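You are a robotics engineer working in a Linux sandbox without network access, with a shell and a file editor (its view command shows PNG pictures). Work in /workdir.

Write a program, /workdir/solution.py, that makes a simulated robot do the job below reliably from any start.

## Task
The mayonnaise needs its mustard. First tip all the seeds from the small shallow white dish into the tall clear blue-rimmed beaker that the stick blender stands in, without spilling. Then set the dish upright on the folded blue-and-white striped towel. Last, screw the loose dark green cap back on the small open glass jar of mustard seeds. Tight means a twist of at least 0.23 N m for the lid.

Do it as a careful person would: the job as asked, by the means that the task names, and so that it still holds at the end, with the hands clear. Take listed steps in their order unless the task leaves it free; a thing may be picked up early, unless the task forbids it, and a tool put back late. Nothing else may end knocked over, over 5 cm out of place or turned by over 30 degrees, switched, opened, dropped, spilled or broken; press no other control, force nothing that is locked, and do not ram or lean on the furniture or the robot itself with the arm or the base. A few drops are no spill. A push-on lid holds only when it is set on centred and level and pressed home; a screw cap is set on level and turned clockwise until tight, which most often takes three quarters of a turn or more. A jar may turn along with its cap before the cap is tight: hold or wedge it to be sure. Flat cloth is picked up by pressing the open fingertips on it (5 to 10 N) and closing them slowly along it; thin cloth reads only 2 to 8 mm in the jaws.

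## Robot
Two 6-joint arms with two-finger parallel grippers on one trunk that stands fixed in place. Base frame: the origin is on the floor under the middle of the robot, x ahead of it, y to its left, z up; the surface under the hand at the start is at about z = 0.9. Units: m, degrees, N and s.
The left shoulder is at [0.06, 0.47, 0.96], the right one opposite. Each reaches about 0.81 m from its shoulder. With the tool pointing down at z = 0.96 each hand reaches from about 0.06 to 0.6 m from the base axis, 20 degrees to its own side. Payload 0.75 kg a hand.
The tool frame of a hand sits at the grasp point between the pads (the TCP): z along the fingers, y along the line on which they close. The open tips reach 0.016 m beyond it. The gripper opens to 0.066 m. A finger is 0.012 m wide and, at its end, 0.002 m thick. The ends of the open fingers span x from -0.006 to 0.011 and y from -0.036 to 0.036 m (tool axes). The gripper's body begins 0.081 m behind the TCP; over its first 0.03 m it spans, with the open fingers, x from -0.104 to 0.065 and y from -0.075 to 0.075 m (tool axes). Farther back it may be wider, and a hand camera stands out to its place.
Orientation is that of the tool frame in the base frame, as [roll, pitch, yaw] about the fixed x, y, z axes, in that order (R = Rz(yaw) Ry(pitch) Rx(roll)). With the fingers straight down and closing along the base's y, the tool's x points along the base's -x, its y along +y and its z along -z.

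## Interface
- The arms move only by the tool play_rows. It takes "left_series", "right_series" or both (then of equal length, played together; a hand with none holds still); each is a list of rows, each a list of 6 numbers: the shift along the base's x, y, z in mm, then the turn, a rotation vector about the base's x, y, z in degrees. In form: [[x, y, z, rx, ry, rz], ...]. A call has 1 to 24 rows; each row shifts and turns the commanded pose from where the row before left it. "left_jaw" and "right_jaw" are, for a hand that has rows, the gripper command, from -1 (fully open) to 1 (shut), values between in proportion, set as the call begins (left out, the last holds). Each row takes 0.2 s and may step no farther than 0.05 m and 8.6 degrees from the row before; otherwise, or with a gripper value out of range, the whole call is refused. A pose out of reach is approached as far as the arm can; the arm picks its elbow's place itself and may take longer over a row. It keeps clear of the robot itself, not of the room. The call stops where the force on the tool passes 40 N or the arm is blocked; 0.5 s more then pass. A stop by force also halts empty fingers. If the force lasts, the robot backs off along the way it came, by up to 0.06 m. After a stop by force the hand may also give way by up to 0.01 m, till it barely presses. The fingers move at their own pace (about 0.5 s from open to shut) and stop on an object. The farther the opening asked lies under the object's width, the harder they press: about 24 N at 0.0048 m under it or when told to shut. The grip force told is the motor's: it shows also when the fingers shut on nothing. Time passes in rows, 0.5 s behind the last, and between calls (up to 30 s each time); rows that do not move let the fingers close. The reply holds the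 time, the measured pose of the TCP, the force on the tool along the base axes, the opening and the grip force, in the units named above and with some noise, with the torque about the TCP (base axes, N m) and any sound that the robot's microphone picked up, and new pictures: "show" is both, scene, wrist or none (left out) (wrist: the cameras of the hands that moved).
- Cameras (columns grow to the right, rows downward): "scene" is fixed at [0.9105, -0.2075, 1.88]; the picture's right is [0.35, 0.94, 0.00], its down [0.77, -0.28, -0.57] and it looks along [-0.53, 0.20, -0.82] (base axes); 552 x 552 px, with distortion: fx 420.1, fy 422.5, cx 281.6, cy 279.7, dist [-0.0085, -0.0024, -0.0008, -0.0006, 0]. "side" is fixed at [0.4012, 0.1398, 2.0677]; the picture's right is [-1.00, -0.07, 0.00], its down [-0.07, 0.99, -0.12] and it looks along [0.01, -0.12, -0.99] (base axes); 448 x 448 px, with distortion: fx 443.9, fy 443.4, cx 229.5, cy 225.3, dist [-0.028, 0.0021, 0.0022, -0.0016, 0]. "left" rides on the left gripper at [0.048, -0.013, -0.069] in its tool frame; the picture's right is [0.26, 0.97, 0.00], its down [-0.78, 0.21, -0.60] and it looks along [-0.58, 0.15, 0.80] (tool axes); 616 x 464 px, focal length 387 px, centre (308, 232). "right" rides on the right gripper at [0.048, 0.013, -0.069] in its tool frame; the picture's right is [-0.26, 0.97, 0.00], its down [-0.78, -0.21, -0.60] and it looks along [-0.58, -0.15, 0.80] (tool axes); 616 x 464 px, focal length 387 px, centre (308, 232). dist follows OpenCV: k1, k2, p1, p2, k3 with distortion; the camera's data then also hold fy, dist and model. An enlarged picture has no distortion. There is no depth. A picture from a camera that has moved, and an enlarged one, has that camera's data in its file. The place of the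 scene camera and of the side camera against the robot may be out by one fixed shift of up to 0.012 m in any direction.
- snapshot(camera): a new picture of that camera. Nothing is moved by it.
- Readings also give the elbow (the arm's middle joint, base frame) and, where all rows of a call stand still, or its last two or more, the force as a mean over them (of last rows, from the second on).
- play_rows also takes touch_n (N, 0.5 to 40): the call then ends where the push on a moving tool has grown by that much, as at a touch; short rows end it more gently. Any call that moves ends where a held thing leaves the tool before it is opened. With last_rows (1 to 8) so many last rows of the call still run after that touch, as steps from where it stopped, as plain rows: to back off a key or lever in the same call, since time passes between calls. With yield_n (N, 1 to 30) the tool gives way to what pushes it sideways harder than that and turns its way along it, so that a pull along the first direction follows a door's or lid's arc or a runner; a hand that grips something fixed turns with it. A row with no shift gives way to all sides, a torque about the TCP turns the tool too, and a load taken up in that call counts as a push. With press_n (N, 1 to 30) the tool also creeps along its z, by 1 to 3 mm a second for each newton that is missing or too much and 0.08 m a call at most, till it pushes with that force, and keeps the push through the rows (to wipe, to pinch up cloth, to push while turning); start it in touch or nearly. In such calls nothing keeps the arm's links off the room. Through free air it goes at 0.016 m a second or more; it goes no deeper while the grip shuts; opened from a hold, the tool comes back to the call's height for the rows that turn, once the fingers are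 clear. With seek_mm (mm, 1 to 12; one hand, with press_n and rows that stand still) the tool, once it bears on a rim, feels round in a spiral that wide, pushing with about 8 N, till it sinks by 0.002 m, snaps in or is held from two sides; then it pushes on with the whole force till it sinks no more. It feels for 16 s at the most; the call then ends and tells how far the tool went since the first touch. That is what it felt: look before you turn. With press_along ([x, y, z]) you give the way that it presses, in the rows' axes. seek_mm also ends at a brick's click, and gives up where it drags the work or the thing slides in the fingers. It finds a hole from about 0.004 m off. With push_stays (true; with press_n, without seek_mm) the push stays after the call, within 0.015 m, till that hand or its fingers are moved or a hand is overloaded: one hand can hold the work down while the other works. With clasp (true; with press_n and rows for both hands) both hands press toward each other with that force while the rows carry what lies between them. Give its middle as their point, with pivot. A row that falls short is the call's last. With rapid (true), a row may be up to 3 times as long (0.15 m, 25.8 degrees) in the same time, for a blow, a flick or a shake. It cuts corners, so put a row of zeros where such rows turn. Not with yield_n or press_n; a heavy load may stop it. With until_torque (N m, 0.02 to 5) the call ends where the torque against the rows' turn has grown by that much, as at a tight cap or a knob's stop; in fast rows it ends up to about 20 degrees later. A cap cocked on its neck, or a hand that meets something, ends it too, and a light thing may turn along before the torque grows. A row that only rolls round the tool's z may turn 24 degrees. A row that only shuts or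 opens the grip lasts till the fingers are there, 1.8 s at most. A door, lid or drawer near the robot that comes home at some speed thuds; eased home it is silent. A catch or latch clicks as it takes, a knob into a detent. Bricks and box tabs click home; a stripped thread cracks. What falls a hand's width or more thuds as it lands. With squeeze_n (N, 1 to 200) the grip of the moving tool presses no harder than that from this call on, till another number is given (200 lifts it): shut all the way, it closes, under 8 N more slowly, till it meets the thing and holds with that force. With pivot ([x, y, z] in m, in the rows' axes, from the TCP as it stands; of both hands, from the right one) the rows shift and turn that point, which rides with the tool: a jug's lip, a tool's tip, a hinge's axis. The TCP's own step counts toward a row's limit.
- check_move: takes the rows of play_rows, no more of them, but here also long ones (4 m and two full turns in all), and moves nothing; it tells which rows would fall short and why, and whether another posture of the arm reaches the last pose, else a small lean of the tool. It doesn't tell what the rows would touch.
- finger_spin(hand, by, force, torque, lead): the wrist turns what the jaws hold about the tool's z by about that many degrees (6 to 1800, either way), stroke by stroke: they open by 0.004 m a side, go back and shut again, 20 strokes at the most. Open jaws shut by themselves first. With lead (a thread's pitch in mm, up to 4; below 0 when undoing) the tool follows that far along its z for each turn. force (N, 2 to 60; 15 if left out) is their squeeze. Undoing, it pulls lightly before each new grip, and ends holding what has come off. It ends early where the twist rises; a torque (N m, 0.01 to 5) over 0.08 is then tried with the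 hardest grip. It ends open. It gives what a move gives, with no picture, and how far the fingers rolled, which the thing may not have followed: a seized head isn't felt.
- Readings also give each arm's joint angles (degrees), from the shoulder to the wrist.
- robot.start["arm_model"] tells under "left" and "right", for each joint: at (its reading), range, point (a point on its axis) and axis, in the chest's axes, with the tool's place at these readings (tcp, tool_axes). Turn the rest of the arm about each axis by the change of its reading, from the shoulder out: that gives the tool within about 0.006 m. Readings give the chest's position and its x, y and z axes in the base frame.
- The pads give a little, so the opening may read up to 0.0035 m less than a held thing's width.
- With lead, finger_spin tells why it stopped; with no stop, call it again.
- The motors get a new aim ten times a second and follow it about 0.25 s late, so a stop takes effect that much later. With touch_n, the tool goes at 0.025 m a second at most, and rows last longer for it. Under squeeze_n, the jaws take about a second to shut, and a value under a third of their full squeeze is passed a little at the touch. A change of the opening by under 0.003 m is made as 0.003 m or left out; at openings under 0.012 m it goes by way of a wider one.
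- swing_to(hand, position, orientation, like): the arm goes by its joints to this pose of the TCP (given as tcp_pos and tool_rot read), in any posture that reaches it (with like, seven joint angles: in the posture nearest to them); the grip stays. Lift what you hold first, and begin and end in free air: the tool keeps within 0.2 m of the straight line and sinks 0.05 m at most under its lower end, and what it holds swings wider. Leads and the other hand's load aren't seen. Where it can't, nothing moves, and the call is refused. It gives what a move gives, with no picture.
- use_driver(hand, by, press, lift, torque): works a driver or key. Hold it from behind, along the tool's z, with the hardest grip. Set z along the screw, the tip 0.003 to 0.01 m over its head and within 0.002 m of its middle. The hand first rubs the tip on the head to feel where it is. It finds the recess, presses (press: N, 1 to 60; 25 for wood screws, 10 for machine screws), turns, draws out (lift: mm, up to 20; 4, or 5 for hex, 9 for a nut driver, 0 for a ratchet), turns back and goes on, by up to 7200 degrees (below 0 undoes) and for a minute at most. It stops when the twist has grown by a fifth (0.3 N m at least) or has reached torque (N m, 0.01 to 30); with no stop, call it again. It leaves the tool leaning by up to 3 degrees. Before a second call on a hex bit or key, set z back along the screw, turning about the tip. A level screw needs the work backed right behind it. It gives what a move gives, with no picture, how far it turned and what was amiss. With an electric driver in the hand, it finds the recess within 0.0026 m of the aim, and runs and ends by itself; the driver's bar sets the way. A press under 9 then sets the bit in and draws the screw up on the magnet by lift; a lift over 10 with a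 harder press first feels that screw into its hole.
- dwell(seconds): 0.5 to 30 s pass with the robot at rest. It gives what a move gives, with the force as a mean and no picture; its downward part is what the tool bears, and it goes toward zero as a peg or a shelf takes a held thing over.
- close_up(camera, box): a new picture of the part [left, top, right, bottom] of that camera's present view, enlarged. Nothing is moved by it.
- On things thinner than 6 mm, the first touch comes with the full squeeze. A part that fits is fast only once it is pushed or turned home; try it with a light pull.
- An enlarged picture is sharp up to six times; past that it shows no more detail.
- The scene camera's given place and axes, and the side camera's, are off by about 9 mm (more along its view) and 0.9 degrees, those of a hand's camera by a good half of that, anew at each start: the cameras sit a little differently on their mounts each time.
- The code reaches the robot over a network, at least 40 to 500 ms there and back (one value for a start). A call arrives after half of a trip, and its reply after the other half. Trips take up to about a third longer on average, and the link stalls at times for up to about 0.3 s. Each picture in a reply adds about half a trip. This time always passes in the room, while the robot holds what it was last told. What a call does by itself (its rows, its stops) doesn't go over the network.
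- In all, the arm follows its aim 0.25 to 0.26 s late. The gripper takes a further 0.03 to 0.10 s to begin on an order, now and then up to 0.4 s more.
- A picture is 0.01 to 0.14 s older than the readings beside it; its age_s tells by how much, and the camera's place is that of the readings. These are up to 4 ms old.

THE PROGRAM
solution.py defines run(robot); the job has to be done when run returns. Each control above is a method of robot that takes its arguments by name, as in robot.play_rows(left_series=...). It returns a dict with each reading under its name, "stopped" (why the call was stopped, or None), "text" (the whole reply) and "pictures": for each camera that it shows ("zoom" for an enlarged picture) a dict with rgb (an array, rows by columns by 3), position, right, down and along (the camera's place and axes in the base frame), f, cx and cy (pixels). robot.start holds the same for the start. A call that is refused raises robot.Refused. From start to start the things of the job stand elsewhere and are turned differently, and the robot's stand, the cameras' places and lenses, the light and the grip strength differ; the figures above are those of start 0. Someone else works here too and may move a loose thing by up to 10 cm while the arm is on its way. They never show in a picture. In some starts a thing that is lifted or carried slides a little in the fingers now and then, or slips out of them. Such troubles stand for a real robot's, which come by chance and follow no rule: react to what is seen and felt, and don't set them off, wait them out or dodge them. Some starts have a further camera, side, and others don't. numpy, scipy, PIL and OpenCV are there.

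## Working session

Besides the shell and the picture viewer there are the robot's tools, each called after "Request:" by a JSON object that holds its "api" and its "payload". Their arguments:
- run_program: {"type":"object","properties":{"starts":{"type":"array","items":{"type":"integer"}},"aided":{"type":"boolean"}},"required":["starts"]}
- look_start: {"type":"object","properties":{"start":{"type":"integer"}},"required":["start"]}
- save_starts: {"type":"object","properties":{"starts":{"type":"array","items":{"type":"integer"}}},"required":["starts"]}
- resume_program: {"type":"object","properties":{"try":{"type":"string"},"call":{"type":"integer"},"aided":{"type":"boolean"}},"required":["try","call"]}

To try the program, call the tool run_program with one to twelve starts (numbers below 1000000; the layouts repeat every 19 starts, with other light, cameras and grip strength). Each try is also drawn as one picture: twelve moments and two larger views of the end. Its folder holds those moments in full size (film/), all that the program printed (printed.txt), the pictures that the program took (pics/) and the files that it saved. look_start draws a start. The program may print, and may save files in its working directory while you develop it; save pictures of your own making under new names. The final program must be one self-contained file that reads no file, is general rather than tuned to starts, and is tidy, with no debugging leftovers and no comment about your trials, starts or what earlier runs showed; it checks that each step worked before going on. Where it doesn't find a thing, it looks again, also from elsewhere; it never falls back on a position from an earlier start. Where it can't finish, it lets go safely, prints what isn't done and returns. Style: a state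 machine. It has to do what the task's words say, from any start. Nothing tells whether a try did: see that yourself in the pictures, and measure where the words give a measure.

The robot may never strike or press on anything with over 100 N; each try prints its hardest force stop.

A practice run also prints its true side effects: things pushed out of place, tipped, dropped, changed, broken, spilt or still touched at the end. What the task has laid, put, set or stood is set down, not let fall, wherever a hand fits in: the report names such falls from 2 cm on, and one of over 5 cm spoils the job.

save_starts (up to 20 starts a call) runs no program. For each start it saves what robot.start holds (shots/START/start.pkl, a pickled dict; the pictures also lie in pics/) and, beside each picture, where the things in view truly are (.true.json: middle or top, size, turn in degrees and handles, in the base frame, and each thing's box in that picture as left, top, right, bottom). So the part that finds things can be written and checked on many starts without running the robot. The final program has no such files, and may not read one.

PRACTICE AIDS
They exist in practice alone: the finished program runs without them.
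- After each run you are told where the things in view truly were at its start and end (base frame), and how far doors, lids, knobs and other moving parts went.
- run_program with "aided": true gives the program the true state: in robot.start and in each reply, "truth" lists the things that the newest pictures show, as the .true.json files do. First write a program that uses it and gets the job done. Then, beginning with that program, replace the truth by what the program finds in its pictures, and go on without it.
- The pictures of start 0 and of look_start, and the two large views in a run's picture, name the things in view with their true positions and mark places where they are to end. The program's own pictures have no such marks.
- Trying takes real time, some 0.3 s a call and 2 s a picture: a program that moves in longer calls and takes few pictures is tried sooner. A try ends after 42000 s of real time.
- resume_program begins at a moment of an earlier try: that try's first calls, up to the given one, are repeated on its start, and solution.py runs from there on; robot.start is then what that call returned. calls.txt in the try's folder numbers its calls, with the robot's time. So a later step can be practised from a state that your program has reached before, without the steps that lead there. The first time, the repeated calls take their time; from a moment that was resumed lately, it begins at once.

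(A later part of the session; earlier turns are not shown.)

```bash
cd /workdir && cat src/65_arm.py src/70_eyes.py
```

```text
# --------------------------------------------------------------------------------------
# Moving an arm. Paths are planned in the joints, so that their friction can be made up for.
# --------------------------------------------------------------------------------------

SLACK = np.array([0.12, 0.82, 0.30, 0.10, 0.13, 0.08])    # how far a joint trails its aim
JITTER = np.array([0.07, 0.09, 0.12, 0.2, 0.15, 0.25])    # errors too small to be corrected
MOST_LAG = np.array([6.0, 10, 12, 25, 12, 25])
FULL_SQUEEZE = 200


class Trouble(Exception):
    """A step did not go as planned."""


class Link:
    """The robot with its latest readings."""

    def __init__(self, robot):
        self.robot, self.readings = robot, robot.start

    def call(self, control, **arguments):
        try:
            reply = getattr(self.robot, control)(**arguments)
        except self.robot.Refused as refusal:
            raise Trouble(f"{control} was refused: {refusal}") from refusal
        if "left_tcp_pos" in reply:
            self.readings = reply
        return reply


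def joints_near(hand, q, tool):
    """The posture close to q that puts the tool exactly there."""
    weights = np.array([1000, 1000, 1000, 3, 3, 3.0])
    slopes = tool_slopes(hand, q) * weights[:, None]
    miss = change_between(tool_pose(hand, q), tool) * weights
    return q + np.linalg.solve(slopes.T @ slopes + 0.3 * np.eye(6), slopes.T @ miss)


def paced(hand, path, step):
    """The path in even rows of at most that length, with shorter ones at both ends."""
    tools = tool_pose(hand, path)
    changes = np.array([change_between(a, b) for a, b in zip(tools, tools[1:])])
    rows = np.max([norm(changes[:, :3]), norm(changes[:, 3:]) / 200, np.abs(np.diff(path, axis=0)).max(1) / 270],
                  axis=0) / step
    along = np.r_[0, np.cumsum(rows + 1e-9)]
    shares = np.r_[0, 0.4, np.ones(int(along[-1] + 0.2)), 0.4].cumsum()
    return np.column_stack([np.interp(shares / shares[-1] * along[-1], along, joint) for joint in path.T])


class Arm:
    def __init__(self, hand, link, world):
        self.hand, self.link, self.world = hand, link, world
        self.aim = self.rest = self.arrived = self.joints_read
        self.trailing = np.zeros(6)
        self.load = None

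    def reading(self, name):
        return np.array(self.link.readings[f"{self.hand}_{name}"])

    @property
    def tool_read(self):
        return pose(self.reading("tcp_pos"), Rotation.from_euler("xyz", self.reading("tool_rot"), True).as_matrix())

    @property
    def joints_read(self):
        rough = np.delete(self.reading("joint angles"), 2) * JOINT_SENSE[self.hand]
        return joints_near(self.hand, rough, self.tool_read)

    @property
    def joints(self):
        return self.joints_read + self.world.joint_errors(self.hand)

    @property
    def tool(self):
        return tool_pose(self.hand, self.joints)

    @property
    def width(self):
        return float(self.reading("width"))

    @property
    def held(self):
        return self.tool @ self.load.frame

    def holding_at(self, place):
        """The tool's pose that has the load upright at this place."""
        return upright(self.held, place) @ inverse(self.load.frame)

    def balls(self, load=None):
        return arm_balls(self.hand, self.joints, hand_balls(self.hand, self.width, load))

    def take(self, name, in_hand):
        self.load = Load(name, in_hand, in_hand)

    def let_go(self, opening):
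        self.set_jaws(opening, squeeze_n=FULL_SQUEEZE)
        self.load = None

    def play(self, aims, opening=None, **options):
        """Send the joints' aim through these postures, one to a row; why that was stopped, if it was."""
        tools = tool_pose(self.hand, np.array([self.aim, *aims]))
        rows = [(change_between(a, b) * [1000, 1000, 1000, 1, 1, 1]).round(4).tolist() for a, b in zip(tools, tools[1:])]
        if opening is not None:
            options[f"{self.hand}_jaw"] = float(np.clip(1 - 2 * opening / FULL_OPENING, -1, 1))
        reply = self.link.call("play_rows", **{f"{self.hand}_series": rows}, **options)
        self.aim = aims[-1]
        self.check_arrival(reply)
        return reply["stopped"]

    def check_arrival(self, reply):
        """Where the arm was stopped or fell short, its aim is where it stands; only a stop on torque is wanted."""
        astray = "out of reach" in reply["text"] or np.any(np.abs(self.aim - self.joints_read) > MOST_LAG)
        if reply["stopped"] or astray:
            self.aim, self.arrived, self.trailing = self.joints_read, self.joints_read, np.zeros(6)
            if "torque grew" not in str(reply["stopped"]):
                raise Trouble(f"the {self.hand} arm didn't get there: {reply['stopped'] or 'it fell short'}")

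    def note_creep(self):
        """A standing joint creeps toward its aim, and then trails it by less."""
        self.trailing = np.clip(self.trailing - (self.joints_read - self.arrived) / SLACK, -1, 1)
        self.arrived = self.joints_read

    def set_jaws(self, opening, bearing=0.0, **options):
        """Move the fingers. The arm rests meanwhile so that it doesn't creep, or bears down a little."""
        self.note_creep()
        aim = self.aim + (bearing * LOWER - self.trailing) * SLACK
        self.trailing = bearing * LOWER
        self.play([aim] * 6, opening, **options)

    def follow(self, path, step=0.03, pause=2, **options):
        """Go through these postures; whether a stop on torque has ended the move."""
        self.note_creep()
        aims = [self.aim]
        for move in np.diff(paced(self.hand, np.vstack([self.joints, path]), step), axis=0):
            taken_up = (np.sign(move) - self.trailing) * ramp(np.abs(move), 0.01, 0.03)
            self.trailing = self.trailing + taken_up
            ends = np.array([aims[-1], aims[-1] + move + taken_up * SLACK])
            row = change_between(*tool_pose(self.hand, ends))
            aims += list(np.linspace(*ends, int(max(norm(row[:3]) / 0.045, norm(row[3:]) / 8.2)) + 2)[1:])
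        aims += [aims[-1]] * pause
        for first in range(1, len(aims) - pause, 24):
            if self.play(aims[first:first + 24], **options):
                return True
        self.arrived = self.joints_read
        return False

    def swing(self, q):
        """Go to the posture by the robot's own joint move."""
        aim, trailing = q - self.world.joint_errors(self.hand), np.sign(q - self.joints)
        tool = tool_pose(self.hand, aim)
        reply = self.link.call("swing_to", hand=self.hand, position=tool[:3, 3].tolist(),
                               orientation=Rotation.from_matrix(tool[:3, :3]).as_euler("xyz", True).tolist(),
                               like=np.insert(aim * JOINT_SENSE[self.hand], 2, 0).tolist())
        self.aim, self.arrived, self.trailing = aim, self.joints_read, trailing
        self.check_arrival(reply)

    def settle(self, q, within, tries=6):
        """Creep up on the posture until the tool is that close to its place."""
        for _ in range(tries):
            miss = change_between(self.tool, tool_pose(self.hand, q))
            if norm(miss[:3]) < within and norm(miss[3:]) < 500 * within:
                return
            self.follow([np.where(np.abs(q - self.joints) > JITTER, q, self.joints)], 0.01, pause=3)

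    def path_through(self, tools):
        path = joint_path(self.hand, self.joints, tools)
        if path is None:
            raise Trouble(f"the {self.hand} arm can't reach that far")
        return path

    def move(self, tool, step=0.02, within=0.004, tries=6):
        """Take the tool straight to this pose."""
        path = self.path_through(straight(self.tool, tool, 0.008, 3.0))
        self.follow(path, step)
        self.settle(path[-1], within, tries)

    def rise(self, height, step=0.012):
        self.move(shifted(self.tool, height * UP), step, tries=0)

    def stir(self, radius):
        """Take the hanging tool once round a small circle, by the waist and the wrist so that it keeps bearing down."""
        joints = np.eye(6)[[0, 4]]
        circle = np.vstack([radius * heading(np.arange(0, 361, 30)), np.zeros(3)])
        turns = np.linalg.solve(tool_slopes(self.hand, self.joints)[:2] @ joints.T, circle[:, :2].T)
        self.follow(self.joints + turns.T @ joints, radius / 2)

    def travel(self, room, q, within=0.004):
        """Take the arm through free air to this posture. Rows can't steer a straight wrist, so it swings past that."""
        path = room.route(self.joints, q)
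        if path is None:
            raise Trouble(f"the {self.hand} arm has no free way")
        straight_wrist = np.flatnonzero(np.abs(path[:-1, 4]) < STRAIGHT_WRIST)
        if len(straight_wrist):
            self.follow(path[:straight_wrist[0] + 1])
            path = path[straight_wrist[-1] + 1:]
            self.swing(path[0])
        self.follow(path)
        self.settle(q, within)


# --------------------------------------------------------------------------------------
# Looking
# --------------------------------------------------------------------------------------

LEAST_COLOUR = {"dish": 0.3, "jar": 0.25, "cap": 0.5, "beaker": 0.15, "towel": 0.0}
LEAST_MATCH = {"dish": 0.85, "jar": 0.7, "cap": 0.8, "beaker": 0.65, "towel": 0.8}
PLAY = {"dish": (0.002, 3.0), "cap": (0.001, 1.5)}    # how far a held thing may sit and lean toward a finger


class Eyes:
    def __init__(self, link, world, arms):
        self.link, self.world, self.arms = link, world, arms
        views = {camera: View(picture, camera) for camera, picture in link.readings["pictures"].items()}
        self.fixed = {camera: views[camera] for camera in ("scene", "side") if camera in views}
        self.nominal = {hand: inverse(arms[hand].tool_read) @ views[hand].given for hand in HANDS}
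        world.front = max(counter_front(view) for view in self.fixed.values())

    def calibrate(self, arm):
        shots = []
        for opening in (0.05, FULL_OPENING):
            arm.set_jaws(opening, show="wrist")
            shots.append((View(self.link.readings["pictures"][arm.hand]), arm.width))
        mount, share = camera_mount(arm.hand, self.nominal[arm.hand], shots)
        self.world.mount[arm.hand] = mount
        return share

    def view(self, camera, box=None, hide_arms=True):
        """A new picture, with the camera where it truly is and the robot masked out."""
        if box is None:
            view = View(self.link.call("snapshot", camera=camera)["pictures"][camera], camera)
        else:
            view = View(self.link.call("close_up", camera=camera, box=box)["pictures"]["zoom"], camera)
        if camera in HANDS:
            tool_read = view.given @ inverse(self.nominal[camera])
            view.joints_read = joints_near(camera, self.arms[camera].joints_read, tool_read)
            self.world.change_posture(camera, view.joints_read)
        view.frame = self.world.camera_frame(view)
        for hand, arm in self.arms.items():
            if hand == camera:
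                hide_fingers(view, hand, self.tool_of(view), arm.width)
            elif hide_arms:
                view.hide_balls(arm.balls())
        return view

    def tool_of(self, view):
        return view.frame @ inverse(self.world.mount[view.camera])

    def enlarged(self, camera, point, radius):
        """The part of a fixed camera's view round that point; None if it lies outside."""
        whole = self.fixed[camera]
        whole.frame = self.world.camera_frame(whole)
        middle = whole.project(point)
        if np.any(middle < 5) or np.any(middle > whole.size - 5):
            return None
        half = int(np.clip(radius * whole.scale_at(point), whole.size[0] / 12, whole.size[1] / 3))
        middle = np.clip(middle.astype(int), half, whole.size - half)
        return self.view(camera, np.r_[middle - half, middle + half].tolist())

    def sighted(self, name, view, guess, doubt):
        """Whether the view shows the thing standing near the guess. The world learns from it."""
        world, known = self.world, name in self.world.frames
        if name == "towel":
            fit = towel_fit(view, guess)
        else:
            fit = fitted(view, SHAPES[name], pose([*guess[:2], world.counter_z + world.support(name, guess)]), doubt)
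        if known and norm(fit.place - world.place(name)) < 0.015:
            alike = fit.match > 0.6 and fit.shown > 0.3
        else:
            coloured = known and name == "dish" or colour_share(view, name, fit.frame) >= LEAST_COLOUR[name]
            alike = fit.match > LEAST_MATCH[name] - 0.08 * known and fit.shown > 0.5 and coloured
        if not alike:
            return False
        moved = not known or world.seems_moved(name, view, fit)
        if moved and known and view.camera in HANDS:
            # The arm may err instead; a fixed camera can tell.
            moved = not self.spot(name)
        if not world.take_in(name, view, fit, moved):
            return False
        if name == "beaker":
            world.lean_votes += blender_votes(view, world.place(name), world.leans)
        return True

    def guesses(self, name, view):
        """Where to look for the thing: where it was last, then where its colours or its outline show."""
        places = likely_places(view, name, self.world.counter_z, 5)
        if name not in self.world.frames:
            return places
        last = self.world.place(name)
        if name == "dish" and view.camera in self.fixed:
            eye = view.frame[:3, 3]
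            sight = apply(fitted(view, SHAPES[name], pose(last), 0.12, 1.0).frame, 0.02 * UP) - eye
            places.insert(0, eye + sight * (last[2] + 0.02 - eye[2]) / sight[2] - 0.02 * UP)
        farthest = 0.6 if name == "cap" else 0.2
        return [last] + [place for place in places if 0.015 < norm(place - last) < farthest]

    def spot(self, name, cameras=1):
        """Look for the thing with the fixed cameras, until so many of them have seen it."""
        seen = 0
        for camera in self.fixed:
            whole = self.view(camera)
            for guess in self.guesses(name, whole)[:1 if seen else None]:
                radius, height = FOOTPRINT[name]
                view = whole if name == "towel" else self.enlarged(camera, guess + 0.7 * height * UP, 0.06 + radius)
                if view is not None and self.sighted(name, view, guess, 0.035):
                    seen += 1
                    break
            if seen == cameras:
                break
        return seen > 0

    def glance(self, arm, name, doubt=0.025):
        """Look for the thing with the hand's camera, from where the hand is."""
        view = self.view(arm.hand)
        if arm.load is not None and arm.load.name != name:
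            view.hide_hull(SHAPES[arm.load.name].body(self.tool_of(view) @ arm.load.frame))
        return any(self.sighted(name, view, guess, doubt) for guess in self.guesses(name, view))

    def load_seen(self, arm):
        """Find anew how the held thing sits in the fingers; False if it doesn't show there."""
        view, name = self.view(arm.hand, hide_arms=False), arm.load.name
        tool = self.tool_of(view)
        taken, pinch = tool @ arm.load.taken, tool @ pose(FINGERTIP)
        fit = fitted_in_hand(view, SHAPES[name], taken, pinch, *PLAY[name])
        if name == "dish" and fit.match < 0.6:
            for droop in (15, 30, 45, 60):
                guess = turned_about(taken, pinch[:3, 3], turn(droop * taken[:3, 1]))
                other = fitted(view, SHAPES[name], guess, 0.015, 12.0)
                fit = other if other.match > max(fit.match, 0.7) else fit
        if fit.match < 0.4 or fit.shown < 0.1:
            return False
        arm.load = arm.load._replace(frame=inverse(tool) @ fit.frame)
        return True

    def seeds_left(self, arm):
        view = self.view(arm.hand, hide_arms=False)
        return seed_count(view, self.tool_of(view) @ arm.load.frame)

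    def cap_beside_neck(self, height):
        """How far the cap, at that height on the held jar, is off its neck; None if the right hand can't see."""
        view = self.view("right", hide_arms=False)
        jar = fitted(view, SHAPES["jar"], self.tool_of(view) @ self.arms["right"].load.frame, 0.006, 3.0)
        view.hide_hull(apply(jar.frame, SHAPES["jar"].parts[1][0]), 3)
        offset, clearness = mouth_offset(view, apply(jar.frame, height * UP))
        return offset if jar.match > 0.5 and clearness > 0.36 else None

    def cap_near(self, guess):
        """The cap's pose close to the guess, seen from the left hand; None if it doesn't show there."""
        view = self.view("left", hide_arms=False)
        fit = fitted(view, SHAPES["cap"], guess, 0.01, 3.5)
        return fit.frame if fit.match > 0.6 and colour_share(view, "cap", fit.frame) > 0.4 else None
```

```bash
cd /workdir && cat src/30_outline.py src/50_world.py
```

```text
# --------------------------------------------------------------------------------------
# Outline fitting: the pose of a round thing of known size from one picture
# --------------------------------------------------------------------------------------


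class Edge(enum.IntEnum):
    OUTER = 0       # the outermost edge of any colour
    TEAL = 1        # dark green inside
    AMBER = 2       # mustard-coloured inside
    BRIGHTER = 3    # brighter outside than inside
    DARKER = 4      # darker outside than inside
    BLUE_LINE = 5   # a thin blue line


class Shape:
    """A solid of revolution: convex parts as (profile, edge), lines as (radius, height, edge, arc)."""

    def __init__(self, radius, height, parts=(), lines=()):
        self.radius, self.height, self.lines = radius, height, lines
        self.parts = [(np.vstack([ring(r, z, 72) for r, z in profile]), edge) for profile, edge in parts]

    def body(self, frame, count=24):
        return apply(frame, np.vstack([ring(self.radius, z, count) for z in (0, self.height)]))

    def outline(self, view, frame):
        """Points of the outline in the thing's own frame, their normals in the picture, their edges."""
        spacing = self.radius / 14 * view.scale_at(frame[:3, 3])
        hulls, pieces = [], []
        for cloud, _ in self.parts:
            pixels = view.project(apply(frame, cloud)).astype(np.float32)
            order = cv2.convexHull(pixels, returnPoints=False).ravel()
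            order = np.r_[order, order[0]]
            hulls.append((cloud[order], pixels[order]))
        for (corners, pixels), (_, edge) in zip(hulls, self.parts):
            steps = np.diff(pixels, axis=0)
            lengths = np.r_[0, np.cumsum(norm(steps))]
            at = np.linspace(0, lengths[-1], int(np.clip(lengths[-1] / spacing, 30, 200)), endpoint=False)
            points = np.column_stack([np.interp(at, lengths, c) for c in corners.T])
            normals = unit(steps[np.searchsorted(lengths[:-1], at, "right") - 1])[:, ::-1] * [1, -1]
            others = [hull for _, hull in hulls if hull is not pixels]
            bare = [all(cv2.pointPolygonTest(hull, tuple(p), False) < 0 for hull in others)
                    for p in view.project(apply(frame, points))]
            pieces.append((points[bare], normals[bare], edge))
        eye = apply(inverse(frame), view.frame[:3, 3])
        for radius, height, edge, arc in self.lines:
            points = ring(radius, height, 80)
            pixels = view.project(apply(frame, points))
            normals = unit(np.roll(pixels, -1, 0) - np.roll(pixels, 1, 0))[:, ::-1] * [1, -1]
            normals *= np.sign(np.sum(normals * (pixels - pixels.mean(0))))
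            facing = points[:, :2] @ eye[:2] / radius - radius > 0.1 * norm(eye)
            shown = {"all": np.full(80, True), "top": np.full(80, eye[2] > height), "near": facing,
                     "near top": facing & (eye[2] > height)}[arc]
            pieces.append((points[shown], normals[shown], edge))
        return (np.vstack([p for p, _, _ in pieces]), np.vstack([n for _, n, _ in pieces]),
                np.concatenate([np.full(len(p), edge) for p, _, edge in pieces]))


def edge_channel(view, edge):
    """The channel that grows outward across this kind of edge, and a slope that counts as clear."""
    if edge == Edge.TEAL:
        return view.colour[..., 0] - np.maximum(view.teal, 0), 0.025
    if edge == Edge.AMBER:
        return -np.maximum(view.amber, 0), 0.015
    if edge == Edge.BRIGHTER:
        return view.grey, 0.008
    return -view.grey, 0.006


def edge_field(view, edge, sigma):
    """Two layers whose mix, by an outline's normal, tells how well the edge shows at each pixel."""
    def slopes(image):
        image = 1.3 * (blurred(image, sigma) - blurred(image, 4 * sigma))
        return cv2.Sobel(image, -1, 1, 0) * sigma / 8, cv2.Sobel(image, -1, 0, 1) * sigma / 8

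    if edge == Edge.BLUE_LINE:
        line = np.tanh((blurred(view.blue, sigma) - blurred(view.blue, 6 * sigma)) / 0.04)
        return line, 0 * line
    if edge == Edge.OUTER:
        gx, gy = slopes(view.colour)
        power = (gx * gx + gy * gy).mean(2) + 0.008 ** 2
        return (gx * gx - gy * gy).mean(2) / power, (2 * gx * gy).mean(2) / power
    channel, clear = edge_channel(view, edge)
    gx, gy = slopes(channel)
    power = np.hypot(gx, gy) + clear
    return gx / power, gy / power


def edge_mix(edge, normal):
    if edge == Edge.BLUE_LINE:
        return 1.0, 0.0
    if edge == Edge.OUTER:
        return normal[0] ** 2 - normal[1] ** 2, 2 * normal[0] * normal[1]
    return normal


def edge_response(view, edge, pixels, normals, offsets, millimetre):
    """How clearly the edge shows at each offset along each normal; 1 is just clear."""
    def smooth(values, sigma):
        return gaussian_filter1d(values, sigma / (offsets[1] - offsets[0]), axis=1, mode="nearest")

    if edge == Edge.BLUE_LINE:
        blue = across(view.blue, pixels, normals, offsets)
        return (smooth(blue, max(1.0 * millimetre, 0.7)) - smooth(blue, max(3 * millimetre, 2))) / 0.012
    sigma = max(0.6, (0.4 if edge == Edge.BRIGHTER else 0.15) * millimetre)
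    channel, clear = (view.colour, 0.008) if edge == Edge.OUTER else edge_channel(view, edge)
    slope = np.gradient(smooth(across(channel, pixels, normals, offsets), sigma), offsets, axis=1)
    slope *= max(sigma, 1.0) / clear
    if edge != Edge.OUTER:
        return slope
    strength = np.sqrt((slope ** 2).mean(2))
    first, last = (np.array([1.2 + 1.5 * sigma, 3.5 + 3 * sigma]) / (offsets[1] - offsets[0])).astype(int)
    padded = np.pad(strength, ((0, 0), (0, last)), mode="edge")
    beyond = np.max([padded[:, k:k + len(offsets)] for k in range(first, last + 1)], axis=0)
    return strength / (0.7 + 0.6 * beyond)


class Fit:
    """A fitted pose with the share of the outline that is in view and the share of that which matches."""

    def __init__(self, frame, match, shown, information):
        self.frame, self.match, self.shown, self.information = frame, match, shown, information
        self.place, self.axis = frame[:3, 3], frame[:3, 2]


def refined(view, shape, frame, prior, stiffness, reaches=(3.0, 2.0, 1.2, 0.7, 0.7)):
    """Pull the outline onto the edges nearby; reaches are in millimetres at the thing."""
    millimetre = view.scale_at(apply(frame, shape.height * 0.7 * UP)) / 1000
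    probes = np.diag([1e-4] * 3 + [0.05] * 3)
    for reach in reaches:
        reach = max(reach * millimetre, 1.5 * reach + 0.5)
        offsets = np.arange(-2 * reach - 3, 2 * reach + 8, 0.5)
        points, normals, edges = shape.outline(view, frame)
        pixels = view.project(apply(frame, points))
        found, strength = np.zeros((2, len(points)))
        for edge in np.unique(edges):
            these = edges == edge
            response = edge_response(view, edge, pixels[these], normals[these], offsets, millimetre)
            crest = (response >= np.roll(response, 1, 1)) & (response >= np.roll(response, -1, 1))
            merit = crest * np.sqrt(np.maximum(response, 0)) * np.exp(-0.5 * (offsets / reach) ** 2)
            beside = np.abs(offsets - offsets[merit.argmax(1), None]) < 0.6
            found[these], strength[these] = peaks(response * beside, offsets)
        targets = pixels + normals * found[:, None]
        free = sampled(view.free, pixels) > 0.5
        trust = free * np.clip(strength - 0.5, 0, 1)

        def misses(trial):
            return np.sum((view.project(apply(trial, points)) - targets) * normals, axis=1)

        for _ in range(3):
            miss = misses(frame)
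            slopes = np.column_stack([(misses(nudged(frame, p)) - miss) / p.sum() for p in probes])
            weights = trust / (1 + (miss / (0.5 * reach)) ** 2) ** 2 / max(1.5, 0.6 * millimetre) ** 2
            information = slopes.T @ (slopes * weights[:, None])
            pull = slopes.T @ (weights * miss) + stiffness @ change_between(prior, frame)
            frame = nudged(frame, -np.linalg.solve(information + stiffness, pull))
    close = np.abs(misses(frame)) < max(0.9, shape.radius * 22 * millimetre)
    return Fit(frame, np.sum(trust * close) / max(free.sum(), 1), free.mean(), information)


def fitted(view, shape, guess, doubt=0.02, lean=4.0):
    """The best pose of the shape within about doubt (m) and lean (degrees) of the guess."""
    eye = view.frame[:3, 3]
    middle = apply(guess, shape.height * 0.7 * UP)
    scale = view.scale_at(middle)
    stride = max(1, int(round(scale * shape.radius / 30)))
    reach = int(np.clip(doubt * scale / stride, 4, 60))
    pad = 2 * reach + 1
    fields = {}
    for edge in np.unique(shape.outline(view, guess)[2]):
        layers = edge_field(view, edge, max(1.0, 0.0003 * scale))
        fields[edge] = [np.pad(blurred(f * view.free, stride)[::stride, ::stride], pad) for f in layers]
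    sight = unit(middle - eye)
    sideways = unit(np.cross(sight, guess[:3, 2] + 1e-3 * X))
    depths = max(1, round(min(doubt / norm(middle - eye), 0.25) / 0.05))
    leans = 5.0 * np.arange(-int(lean / 4), int(lean / 4) + 1)
    candidates = []
    for depth, nod, roll in itertools.product(range(-depths, depths + 1), leans, leans):
        trial = turned_about(guess, middle, turn(nod * sideways + roll * sight))
        trial = shifted(trial, (middle - eye) * (1.05 ** depth - 1))
        points, normals, edges = shape.outline(view, trial)
        cells = np.round(view.project(apply(trial, points)) / stride).astype(int) + pad - reach
        score = np.zeros((pad, pad), np.float32)
        for (u, v), normal, edge in zip(cells.tolist(), normals.tolist(), edges.tolist()):
            for layer, weight in zip(fields.get(edge, ()), edge_mix(edge, normal)):
                if 0 <= u <= layer.shape[1] - pad and 0 <= v <= layer.shape[0] - pad:
                    score += weight * layer[v:v + pad, u:u + pad]
        shift = (np.array(np.unravel_index(score.argmax(), score.shape))[::-1] - reach) * stride
        aside = (view.rays(view.project(middle) + shift) - sight) * norm(middle - eye) * 1.05 ** depth
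        candidates.append((score.max() / len(points), shifted(trial, aside)))
    candidates.sort(key=lambda c: -c[0])
    stiffness = np.diag(np.array([doubt] * 3 + [lean] * 3) ** -2.0)
    fits = [refined(view, shape, trial, guess, stiffness) for _, trial in candidates[:4]]
    return max(fits, key=lambda fit: fit.match * np.sqrt(fit.shown))


def fitted_in_hand(view, shape, taken, pinch, play, rocking):
    """The best pose of a held shape. Since it was taken it can only have slid and swung between the fingers."""
    axes, lever = pinch[:3, :3].T, taken[:3, 3] - pinch[:3, 3]
    slides = np.hstack([axes, 0 * axes]) * np.c_[[0.002, play, 0.002]]
    swings = np.hstack([np.radians(np.cross(axes, lever)), axes]) * np.c_[[rocking, 4.0, rocking]]
    sinking = np.r_[-0.005 * unit(taken[:3, 2] - axes[1] * (axes[1] @ taken[:3, 2])), 0, 0, 0]
    ways = np.vstack([slides, swings, sinking])
    stiffness = 4 * np.linalg.inv(ways.T @ ways)
    starts = [sunk * sinking + aside * slides[1] for sunk in range(4) for aside in (-1.5, 0, 1.5)]
    starts += [sinking + swung * swings[1] for swung in (-2.5, 2.5)]
    fits = [refined(view, shape, nudged(taken, start), taken, stiffness) for start in starts]

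    def merit(fit):
        change = change_between(taken, fit.frame)
        return fit.match - 0.001 * change @ stiffness @ change

    return max(fits, key=merit)


SHAPES = {
    "cap": Shape(0.0195, 0.018, [([(0.01936, 0.0), (0.0186, 0.0165), (0.0176, 0.018)], Edge.TEAL)],
                 [(0.018, 0.0168, Edge.DARKER, "near top")]),
    "dish": Shape(0.0425, 0.03, [([(0.0236, 0.0), (0.0327, 0.008), (0.0392, 0.017), (0.0425, 0.0275),
                                   (0.0415, 0.0294)], Edge.OUTER)],
                  [(0.0398, 0.0296, Edge.BRIGHTER, "top")]),
    "jar": Shape(0.0215, 0.1, [([(0.0197, 0.0), (0.0216, 0.003), (0.0214, 0.073), (0.0194, 0.078)], Edge.OUTER),
                               ([(0.0175, 0.08), (0.0171, 0.0985), (0.0163, 0.0998)], Edge.OUTER)],
                 [(0.0211, 0.0039, Edge.AMBER, "near")]),
    "beaker": Shape(0.053, 0.154, lines=[(0.0519, 0.153, Edge.BLUE_LINE, "all")]),
}


# --------------------------------------------------------------------------------------
# What is known: one Kalman filter over the joints' and cameras' errors and the things' places
# --------------------------------------------------------------------------------------

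THINGS = ("dish", "jar", "cap", "beaker", "towel")
# The radius and the height that each thing takes up.
FOOTPRINT = {"dish": (0.043, 0.03), "jar": (0.022, 0.104), "cap": (0.02, 0.018), "beaker": (0.056, 0.155),
             "towel": (0.1, TOWEL_HEIGHT)}
TILT_DOUBT = {"dish": 1.0, "jar": 0.5, "cap": 2.0, "beaker": 0.8, "towel": 30.0}
POSTURE_DOUBT = np.array([0.05, 0.1, 0.1, 0.3, 0.3, 0.3])


class World:
    def __init__(self):
        camera = [0.008] * 3 + [0.55] * 3
        joints = [0.8, 0.4, 0.4, 3.0, 2.0, 3.2]
        blocks = {"left": joints, "right": joints, "scene": camera, "side": camera, "counter": [0.004]}
        blocks.update({name: [1.0, 1.0] for name in THINGS})
        ends = np.cumsum([len(doubts) for doubts in blocks.values()])
        self.part = {key: slice(end - len(blocks[key]), end) for key, end in zip(blocks, ends)}
        self.state = np.zeros(ends[-1])
        self.doubt = np.diag(np.concatenate(list(blocks.values())) ** 2)
        self.mount, self.last_posture = {}, {}
        self.frames, self.poured = {}, False
        self.front = self.free_depth = 0.0
        self.leans = np.arange(-180.0, 180.0, 4.0)
        self.lean_votes = np.zeros(len(self.leans))
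        for hand in HANDS:
            # However the joints err, the fingertips lie within some millimetres of their reading.
            working = pose(SHOULDER[hand] + 0.5 * X, pointing(0, 90))
            slopes = tool_slopes(hand, postures(hand, working)[0])[:3] / 0.004
            block = self.part[hand]
            self.doubt[block, block] = np.linalg.inv(np.linalg.inv(self.doubt[block, block]) + slopes.T @ slopes)

    @property
    def counter_z(self):
        return COUNTER_Z + self.state[self.part["counter"]][0]

    @property
    def blender_azimuth(self):
        return self.leans[gaussian_filter1d(self.lean_votes, 2, mode="wrap").argmax()]

    def place(self, name):
        return self.frames[name][:3, 3].copy()

    def support(self, name, place):
        """How far above the counter the thing stands at that place."""
        if name == "towel" or "towel" not in self.frames:
            return 0.0
        return TOWEL_HEIGHT * (norm((place - self.place("towel"))[:2]) < TOWEL_SIDE / 2)

    def gaps_round(self, name, places):
        """How much bare counter would be left round the thing at each of these places."""
        gaps = [places[..., 0] - self.front - 0.015, self.free_depth - 0.025 - places[..., 0]]
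        gaps += [norm((places - self.place(other))[..., :2]) - FOOTPRINT[other][0]
                 for other in self.frames if other != name]
        return np.min(gaps, axis=0) - FOOTPRINT[name][0]

    def joint_errors(self, hand):
        return self.state[self.part[hand]]

    def camera_frame(self, view, state=None):
        errors = (self.state if state is None else state)[self.part[view.camera]]
        if view.camera in HANDS:
            return tool_pose(view.camera, view.joints_read + errors) @ self.mount[view.camera]
        return nudged(view.given, errors)

    def set_moved(self, name, frame):
        self.frames[name] = frame
        self.doubt = self._loosened(name)

    def change_posture(self, hand, joints_read):
        """An arm errs a little differently in each posture."""
        travel = min(np.abs(joints_read - self.last_posture.get(hand, joints_read)).max() / 60, 2)
        self.doubt[self.part[hand], self.part[hand]] += np.diag(POSTURE_DOUBT ** 2) * travel
        self.last_posture[hand] = joints_read

    def seems_moved(self, name, view, fit):
        sighting = self._sighting(name, view, fit)
        return self._surprise(self.doubt, *sighting) > self._surprise(self._loosened(name), *sighting) + 11

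    def take_in(self, name, view, fit, moved):
        """Learn from a sighting of a thing that stands upright; False if it can't be that."""
        doubt = self._loosened(name) if moved else self.doubt
        miss, slopes, noise = self._sighting(name, view, fit)
        surprise = self._surprise(doubt, miss, slopes, noise)
        if surprise > 45:
            return False
        gain = doubt @ slopes.T @ np.linalg.inv(slopes @ doubt @ slopes.T + noise * max(1, surprise / 10))
        self.state = self.state - gain @ miss
        doubt = doubt - gain @ slopes @ doubt
        self.doubt = (doubt + doubt.T) / 2
        view.frame = self.camera_frame(view)
        self.frames[name] = pose(np.r_[self.state[self.part[name]], self.counter_z + self.support(name, fit.place)])
        if name != "beaker":
            self.free_depth = max(self.free_depth, self.place(name)[0] + 0.09)
        return True

    def _sighting(self, name, view, fit):
        """How the sighting differs from what is known, how that depends on the state, and its noise."""
        seen, raised = inverse(view.frame) @ fit.frame, self.support(name, fit.place)

        def misses(state):
            frame = self.camera_frame(view, state) @ seen
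            foot = np.r_[state[self.part[name]], COUNTER_Z + raised + state[self.part["counter"]]]
            return np.r_[frame[:3, 3] - foot, np.degrees([-frame[1, 2], frame[0, 2]])]

        miss = misses(self.state)
        slopes = np.column_stack([(misses(self.state + d) - miss) * 1e4 for d in 1e-4 * np.eye(len(self.state))])
        return miss, slopes, self._noise(name, view, fit, raised)

    @staticmethod
    def _surprise(doubt, miss, slopes, noise):
        return miss @ np.linalg.solve(slopes @ doubt @ slopes.T + noise, miss)

    def _loosened(self, name):
        doubt = self.doubt.copy()
        doubt[self.part[name], self.part[name]] += np.eye(2)
        return doubt

    @staticmethod
    def _noise(name, view, fit, raised):
        vague = np.diag(np.array([0.2, 0.2, 0.2, 30, 30, 1]) ** -2.0)
        noise = np.linalg.inv(fit.information + vague)[:5, :5]
        height = PATCHES[name][0]
        sight = fit.place + height * UP - view.frame[:3, 3]
        wobble = 0.2 if view.camera in HANDS else 0.03
        tilt = TILT_DOUBT[name] + 3 * (raised > 0)
        sources = [np.r_[0.01 * sight / max(fit.shown, 0.2) ** 2, 0, 0], np.r_[0, 0, 0.003 * (raised > 0), 0, 0]]
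        for axis in np.eye(3):
            sources += [np.r_[0.0007 * axis, 0, 0],
                        wobble * np.r_[np.radians(np.cross(axis, sight)), axis[:2]],
                        tilt * np.r_[np.radians(np.cross(axis, -height * UP)), axis[:2]]]
        return noise + np.array(sources).T @ np.array(sources)
```

```bash
cd /workdir && cat src/75_plans.py; sed -n '/^def mouth_offset/,/^def /p' src/40_finders.py; cat dev/main.py dev/ed.py
```

```text
# --------------------------------------------------------------------------------------
# Plans: choices of posture, weighed by strain, nearness to things and the way there
# --------------------------------------------------------------------------------------

ALL_ROUND = np.arange(-180.0, 180.0, 10.0)
WALL_SLOPE, PINCH_DEPTH, PINCH_OPENING = 74.0, 0.0165, 0.024
# The cap's lower edge above the jar's foot.
CAP_HOVER, CAP_OVER_RIM, CAP_ON_RIM, CAP_SET_ON, CAP_TIGHT = 0.114, 0.1035, 0.1, 0.089, 0.086
STROKE, THREAD_PITCH = 120.0, 0.003
FULL_TILT = 116.0


def ranked(cost, count):
    """The indices of the lowest finite costs."""
    order = np.argsort(cost, axis=None)[:count]
    return [np.unravel_index(i, cost.shape) for i in order if np.isfinite(cost.flat[i])]


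def detour(q, start):
    return np.nan_to_num(np.abs(q - start)).sum(-1) / 400


def lookout(room, mount, point, start, distance=0.2):
    """A posture that shows the point from above, between the fingers; None if there is none."""
    sight = unit(FINGERTIP + 0.005 * UP - mount[:3, 3])
    swing, dip, roll = np.meshgrid([-25.0, 0, 25], np.arange(30.0, 95, 10), np.arange(-150.0, 151, 30))
    rot = pointing(azimuth_of(point - SHOULDER[room.hand]) + swing, dip, roll)
    q = postures(room.hand, pose(point - rot @ (mount[:3, 3] + distance * sight), rot))[0]
    cost = room.cost(q, 0.02) + detour(q, start) + np.abs(np.degrees(np.arcsin(-rot[..., 2, :] @ sight)) - 58) / 20
    return next((q[i] for i in ranked(cost, 1)), None)


def rim_grip(side, lean):
    """The tool's pose in the dish's frame for a pinch on the rim, with the hand's camera on the upper side."""
    down = about(1, WALL_SLOPE) @ X
    y = side * np.cross(down, Y)
    z = np.cos(np.radians(lean)) * down + side * np.sin(np.radians(lean)) * Y
    rot = np.column_stack([np.cross(y, z), y, z])
    return pose([-0.0408, side * lean / 8000, 0.03] + PINCH_DEPTH * down - rot @ FINGERTIP, rot)


RIM_GRIPS = [(rim_grip(side, lean), dislike) for side, lean, dislike in
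             ((1, 35, 0.0), (-1, 35, 0.5), (1, 15, 1.0), (-1, 15, 1.5), (-1, 44, 1.5))]


def pinch_depth(in_hand):
    """How far below the rim the fingertips hold the dish."""
    return SHAPES["dish"].height - apply(inverse(in_hand), FINGERTIP)[2]


def droop_of(load):
    """How far a dish that has tipped in the fingers hangs below its place there; 0 for one that hasn't."""
    change = inverse(load.taken) @ load.frame
    if load.name != "dish" or tilt_of(change) < 20:
        return 0.0
    return -apply(change, SHAPES["dish"].parts[0][0])[:, 2].min()


def pouring(world, lip, azimuth, tilt, rise):
    """Poses of the dish, tilted toward the azimuth, with that point of its rim over the beaker's free side."""
    rot = about(2, azimuth) @ about(1, tilt) @ about(2, -lip)
    belly = np.array([(-0.018, 0, -0.03), (-0.009, 0, -0.022), (-0.002, 0, -0.013), (0.001, 0, -0.002)])
    hang = -(about(1, tilt)[..., 2, :] @ belly.T).min(-1)
    aim = world.place("beaker") - 0.017 * heading(world.blender_azimuth) - 0.008 * heading(azimuth)
    # While no seed can leave yet, the dish stays back, where the arm reaches more easily.
    back = 0.05 * ramp(tilt, 52, 20)[..., None] * unit((SHOULDER["left"] - world.place("beaker")) * [1, 1, 0])
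    aim = aim + back + (SHAPES["beaker"].height + rise + hang)[..., None] * UP
    return pose(aim - (rot @ (0.0415 * heading(lip) + 0.03 * UP)[..., None])[..., 0], rot)


def ways_to_pour(world, room, in_hand):
    """Joint paths from level to tipped out, each with its cost, best first. The dish may veer as it tilts."""
    def rated(lip, azimuth, rise, share):
        q = postures(room.hand, pouring(world, lip, azimuth, FULL_TILT * share, rise) @ inverse(in_hand))[0]
        return q, room.cost(q) + 50 * rise + ramp(np.abs(lip), 70, 110)

    lips, rises, shares = np.arange(-110.0, 111, 10), np.array([0.018, 0.03]), np.linspace(0, 1, 9)
    _, table = rated(*np.meshgrid(lips, ALL_ROUND, rises, shares, indexing="ij"))
    veers = np.array(list(itertools.product(range(-6, 7, 2), repeat=2)))
    cost = np.array([np.max([np.roll(table[..., k], np.round(veer * (0.75 - share)).astype(int), (0, 1))
                             for k, share in enumerate(shares)], axis=0) + 0.04 * norm(veer) for veer in veers])
    ways, shares = [], np.linspace(0, 1, 30)
    for veer, lip, azimuth, rise in ranked(cost, 30):
        angles = np.c_[[lips[lip], ALL_ROUND[azimuth]]] + 10 * np.outer(veers[veer], shares - 0.75)
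        q, costs = rated(*angles, rises[rise], shares)
        if np.isfinite(costs).all() and np.abs(np.diff(q, axis=0)).max() < 12:
            ways.append((costs.max() + 0.04 * norm(veers[veer]), q))
    return sorted(ways, key=lambda way: way[0])[:8]


def level_carry(room, in_hand, start, goal):
    """A joint path between two postures on which the held thing stays upright; None if there is none."""
    first, last = tool_pose(room.hand, np.array([start, goal])) @ in_hand
    first = upright(first, first[:3, 3])
    height = max(first[2, 3], last[2, 3]) + 0.01
    for inward, early in itertools.product((0.0, 0.04, 0.1), (0.0, 0.5)):
        over = nudged(first, np.r_[inward * unit(SHOULDER[room.hand] - first[:3, 3]),
                                   early * change_between(first, last)[3:]])
        over[2, 3] = height
        frames = straight(first, over, 0.012, 4.0) + straight(over, last, 0.012, 4.0)
        path = joint_path(room.hand, start, frames @ inverse(in_hand))
        if path is not None and np.abs(path[-1] - goal).max() < 1:
            gaps = room.clearance(path)
            if gaps.min() > min(gaps[0] - 0.001, 0.01):
                return path
    return None


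def ways_to_pinch(room, place, grip, start):
    """Postures that pinch the dish standing there with this grip, each with its cost, best first."""
    heights = np.array([0.0, 0.02, 0.05])[:, None] * UP
    q = postures(room.hand, pose(place + heights, about(2, ALL_ROUND)[:, None]) @ grip)[0]
    q[np.abs(np.diff(q, axis=1)).max((1, 2)) > 40] = np.nan
    cost = room.cost(q).max(-1) + 0.3 * detour(q[:, 0], start)
    return [(cost[i], q[i][0]) for i in ranked(cost, 10)]


def way_to_set_down(room, places, in_hand, start):
    """The posture a little over the first of these places that the held thing can be stood on, and the place."""
    heights = np.array([0.012, 0.04])[:, None] * UP
    for place in places:
        q = postures(room.hand, pose(place + heights, about(2, ALL_ROUND)[:, None]) @ inverse(in_hand))[0]
        q[np.abs(q[:, 1] - q[:, 0]).max(1) > 40] = np.nan
        for i in ranked(room.cost(q).max(-1) + detour(q[:, 1], start), 1):
            return q[i][1], place
    return None, None


def jar_grip(place, azimuth):
    """The tool's pose for holding the jar from the side, low enough to leave its neck to the other hand."""
    rot = pointing(azimuth, 10.0)
    return pose(place + 0.059 * UP - 0.004 * rot[..., 2], rot)


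def before_jar(place, azimuth):
    return jar_grip(place - 0.065 * heading(azimuth) + 0.012 * UP, azimuth)


def ways_to_hold_jar(room, place, work_place):
    """The best sides from which to take and move the jar: the cost, the azimuth and the postures on the way."""
    azimuths = azimuth_of(place - SHOULDER[room.hand]) + np.arange(-45.0, 46, 7.5)
    tools = [before_jar(place, azimuths), jar_grip(place, azimuths), jar_grip(work_place, azimuths)]
    q = postures(room.hand, np.stack(tools, 1))
    q[np.abs(np.diff(q, axis=2)).max((2, 3)) > 40] = np.nan
    cost = room.cost(q).max(-1) + np.nan_to_num(np.abs(q[..., 1, 3])) / 100
    return [(cost[i], azimuths[i[1]], q[i]) for i in ranked(cost, 3)]


def cap_grip(frame, azimuth, ahead=0.0):
    """The tool's pose for holding the cap from above, the fingertips short of its lower edge."""
    rot = pointing(azimuth, 90.0)
    return frame @ pose(0.02 * UP - ahead * rot[..., 0], rot)


def way_to_screw(room, jar):
    """The cost and the first azimuth of the stroke that has most room over the jar."""
    heights = np.array([CAP_TIGHT, CAP_HOVER])[:, None] * UP
    q = postures(room.hand, cap_grip(jar @ pose(heights), ALL_ROUND[:, None]))[0]
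    cost = room.cost(q).max(-1)
    cost = np.max([np.roll(cost, k) for k in range(int(STROKE / 10) + 1)], axis=0)
    return next(((cost[i], ALL_ROUND[i]) for i in ranked(cost, 1)), (np.inf, None))


def way_to_reach_cap(room, frame, start, above):
    """The cost and the azimuth of the best grip on a cap in this pose, coming from so far above it."""
    heights = np.array([0.0, above])[:, None] * UP
    q = postures(room.hand, cap_grip(frame @ pose(heights), ALL_ROUND[:, None]))[0]
    cost = room.cost(q).max(-1) + detour(q[:, 0], start)
    return next(((cost[i], ALL_ROUND[i]) for i in ranked(cost, 1)), (np.inf, None))


def mouth_offset(view, point):
    """How far beside the point the cap's mouth lies, seen from below, and how clearly its rim shows."""
    span = np.linspace(-0.007, 0.007, 71)
    offsets = np.stack(np.meshgrid(span, span, [0.0]), -1).reshape(-1, 1, 3)
    toward_eye = azimuth_of(view.frame[:3, 3] - point)

    def contrast(image, on_rim, beside, arc):
        rim, other = (view.project(point + offsets + radius * heading(toward_eye + arc)) for radius in (on_rim, beside))
        return ((sampled(image, rim) - sampled(image, other)) * sampled(view.free, other)).mean(1)

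    lighter_than_liner = contrast(ramp(blurred(view.colour[..., 1], 1), 0.08, 0.3), 0.0176, 0.0168, np.r_[-60:61:3])
    greener_than_room = contrast(ramp(blurred(view.teal, 1), 0.01, 0.05), 0.0189, 0.0199, np.r_[-115:-80:2, 81:116:2])
    score = 0.75 * lighter_than_liner + 0.5 * greener_than_room
    return offsets[score.argmax(), 0], score.max()


def seed_count(view, dish):

def _fmt(n):
    t = TRUE.get(n)
    return f"{t['centre']} yaw {t['yaw']:.0f} tilt {t.get('tilt')}" if t else ''
def _wrap(cls, name, before=None, after=None):
    f = getattr(cls, name)
    def g(self, *a, **k):
        if before: before(self, *a, **k)
        r = f(self, *a, **k)
        if after: after(self, r, *a, **k)
        return r
    setattr(cls, name, g)
for _s in State:
    if hasattr(Job, _s.name.lower()): _wrap(Job, _s.name.lower(), lambda self, _n=_s.name: (note('=====', _n, 't', self.link.readings['clock']), _checkpoint(self, _n)))
FITS = []
CHECK = {}
def _checkpoint(job, name):
    d = dict(state=name, world=job.world.__dict__, true=TRUE, readings={k: v for k, v in job.link.readings.items() if k not in ('pictures', 'truth')},
             arms={h: {k: (tuple(v) if isinstance(v, tuple) else v) for k, v in a.__dict__.items() if k not in ('link', 'world')} for h, a in job.arms.items()},
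             job={k: v for k, v in job.__dict__.items() if not isinstance(v, (Link, World, Arm, Eyes)) and k != 'arms'}, dish_arm=job.dish_arm.hand,
             eyes={k: v for k, v in job.eyes.__dict__.items() if k not in ('link', 'world', 'arms', 'fixed')}, cams=list(job.eyes.fixed))
    CHECK[len(LOG) - 1] = pickle.dumps(d)
def _restore(robot, blob):
    d = pickle.loads(blob)
    class R:
        Refused = robot.Refused
        def __getattr__(s, k): return getattr(robot, k)
    r = R(); r.start = dict(d['readings'], pictures={c: robot.snapshot(camera=c)['pictures'][c] for c in d['cams'] + ['left']})
    r.start['pictures']['right'] = r.start['pictures']['left']
    job = Job(r); job.world.__dict__.update(d['world']); job.__dict__.update(d['job']); job.eyes.__dict__.update(d['eyes']); TRUE.update(d['true'])
    for h, a in job.arms.items():
        a.__dict__.update(d['arms'][h]); a.load = a.load and Load(*a.load)
    job.dish_arm = job.arms[d['dish_arm']]; job.first = State[d['state']]
    note('RESUMED; extra calls', len(d['cams']) + 1)
    return job
BLOB = None
_fitted, _towel_fit = fitted, towel_fit
def fitted(view, shape, guess, *a):
    f = _fitted(view, shape, guess, *a); FITS.append(f)
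    LOG[-1][3].setdefault('fits', []).append(([n for n, s in SHAPES.items() if s is shape][0], view.frame.copy(), guess, a, f.frame, f.match, f.shown)); LOG[-1][3]['free'] = cv2.imencode('.png', (view.free * 255).astype(np.uint8))[1]
    return f
_fih = fitted_in_hand
def fitted_in_hand(view, shape, guess, *a):
    f = _fih(view, shape, guess, *a); FITS.append(f)
    LOG[-1][3].setdefault('fits', []).append(([n for n, s in SHAPES.items() if s is shape][0], view.frame.copy(), guess, a, f.frame, f.match, f.shown)); LOG[-1][3]['free'] = cv2.imencode('.png', (view.free * 255).astype(np.uint8))[1]
    return f
def towel_fit(view, guess):
    f = _towel_fit(view, guess); FITS.append(f); return f
_STACK = []; _CHI = [0]
def _t_before(self, name, view, fit, moved):
    _CHI[0] = f"chi {self._surprise(self._loosened(name) if moved else self.doubt, *self._sighting(name, view, fit)):.0f}" + (' MOVED' if moved and name in self.frames else '')
_wrap(World, 'take_in', _t_before)
def _s_after(self, r, name, view, guess, doubt):
    f = FITS[_STACK.pop()]; t = TRUE.get(name)
    p = self.world.place(name) if r else f.place
    note('see' if r else '  no', name, view.camera, f'm{f.match:.2f} s{f.shown:.2f} c{colour_share(view, name, f.frame):.2f}', ((p[:2] - t['centre'][:2]) * 1e3).round(1) if t else p.round(3), _CHI[0]); _CHI[0] = ''
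_wrap(Eyes, 'sighted', lambda *a: _STACK.append(len(FITS)), _s_after)
def _l_after(self, r, arm, view=None):
    f = FITS[-1]; n = arm.load.name; w = arm.tool @ arm.load.frame
    note('held' if r else 'NOT held', n, f'm{f.match:.2f} s{f.shown:.2f} w{arm.width*1e3:.1f} F{arm.reading("grip_force"):.0f}', f'depth {pinch_depth(arm.load.frame)*1e3:.1f}' if n == 'dish' else (arm.load.frame[:3, 3] * 1e3).round(1), apply(w, SHAPES[n].height / 2 * UP).round(3), f'tilt {angle_between(w[:3, 2], UP):.0f} |', _fmt(n))
_wrap(Eyes, 'load_seen', None, _l_after)
def _rel():
    c, j = TRUE.get('cap'), TRUE.get('jar')
    return f"| true {((np.array(c['centre']) - j['centre']) * 1e3).round() + [0, 0, 41]} tilt {c.get('tilt')} rel yaw {wrapped(c['yaw'] - j['yaw']):.0f} jar yaw {j['yaw']:.0f} tilt {j.get('tilt')} z {j['centre'][2]}" if c and j else ''
JOB = []
_wrap(Job, '__init__', lambda self, r: JOB.append(self))
def _c_after(self, r, guess):
    f = FITS[-1]
    note('on jar' if r is not None else 'not on jar', f'm{f.match:.2f} s{f.shown:.2f}', ((f.place - guess[:3, 3] + CAP_SET_ON * UP) * 1e3).round(1), f'tilt {angle_between(f.axis, UP):.1f} turned {JOB[-1].turned:.0f}', _rel())
_wrap(Eyes, 'cap_near', None, _c_after)
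_mo = mouth_offset
def mouth_offset(view, point):
    r = _mo(view, point); f = FITS[-1]
    LOG[-1][3]['mouth'] = dict(point=point, r=r, true=pickle.dumps(TRUE), left=inverse(JOB[-1].sighted_jar()) @ JOB[-1].left.held, cap=JOB[-1].left.held)
    note('mouth', (r[0][:2] * 1e3).round(1), f'clear {r[1]:.2f} jar m{f.match:.2f} s{f.shown:.2f}', np.degrees(f.axis[:2]).round(1), f'z {f.place[2]:.4f}'); return r
def _b_after(self, r, *a, **k):
    NOTES.pop(); f = FITS[-1]; note('cap at', (r * 1e3).round(1), f'm{f.match:.2f} tilt {tilt_of(self.left.held):.0f} in hand', (self.left.load.frame[:3, 3] * 1e3).round(1), _rel())
_wrap(Job, 'cap_over_jar', None, _b_after)
_wrap(Arm, 'stir', lambda self, r: note('stir', r * 1e3))
def _tw(self, r):
    c, j = TRUE.get('cap'), TRUE.get('jar'); t = f' {r:.2f}' + (f"({wrapped(c['yaw'] - j['yaw']):.0f},{j['yaw']:.0f})" if c and j else '')
    if ' twist ' in NOTES[-1]: NOTES[-1] += t
    else: note('twist' + t)
_wrap(Job, 'twist', None, _tw)
def _sl(self, r, arm):
    note('seeds left', r); LOG[-1][3]['seeds'] = dict(cam=inverse(arm.load.frame) @ self.world.mount[arm.hand], tool=inverse(arm.load.frame), width=arm.width)
_wrap(Eyes, 'seeds_left', None, _sl)
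_wrap(Eyes, 'calibrate', None, lambda self, r, arm: note('mount', arm.hand, r))
_print = print
def print(*a): note('PRINT', *a); _print(*a)
_run = run
def run(robot):
    try: (lambda j: j.run(j.__dict__.pop('first')))(_restore(robot, BLOB)) if BLOB else _run(robot)
    except Exception: note(traceback.format_exc()); _print('CRASH')
    try:
        e = JOB[-1].eyes
        for c in e.fixed: e.enlarged(c, e.world.place('beaker') + .03 * UP, .13)
        e.enlarged('scene', np.array([.47, .08, .92]), .25)
    except Exception: note(traceback.format_exc())
    note('END', *[f'\n   {n} {_fmt(n)}' for n in THINGS if n in TRUE])
    finish(); pickle.dump(CHECK, open('check.pkl', 'wb'))
def sub(f,a,b):
    import glob
    f=glob.glob('/workdir/src/'+f+'*')[0] if f[0].isdigit() else f
    s=open(f).read(); assert s.count(a)==1,(f,a,s.count(a)); open(f,'w').write(s.replace(a,b))
def redef(f,name,new):
    """replace a def (method or function) by new text"""
    import glob,re
    f=glob.glob('/workdir/src/'+f+'*')[0]; L=open(f).read().split('\n')
    i=[k for k,l in enumerate(L) if re.match(r'\s*def '+name+r'\(',l)]; assert len(i)==1,(name,i); i=i[0]
    ind=len(L[i])-len(L[i].lstrip()); j=i+1
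    while j<len(L) and (not L[j].strip() or len(L[j])-len(L[j].lstrip())>ind): j+=1
    while not L[j-1].strip(): j-=1
    new=new.strip('\n').split('\n') if new.strip() else []
    if not new:
        while not L[i-1].strip(): i-=1
    open(f,'w').write('\n'.join(L[:i]+new+L[j:]))
```

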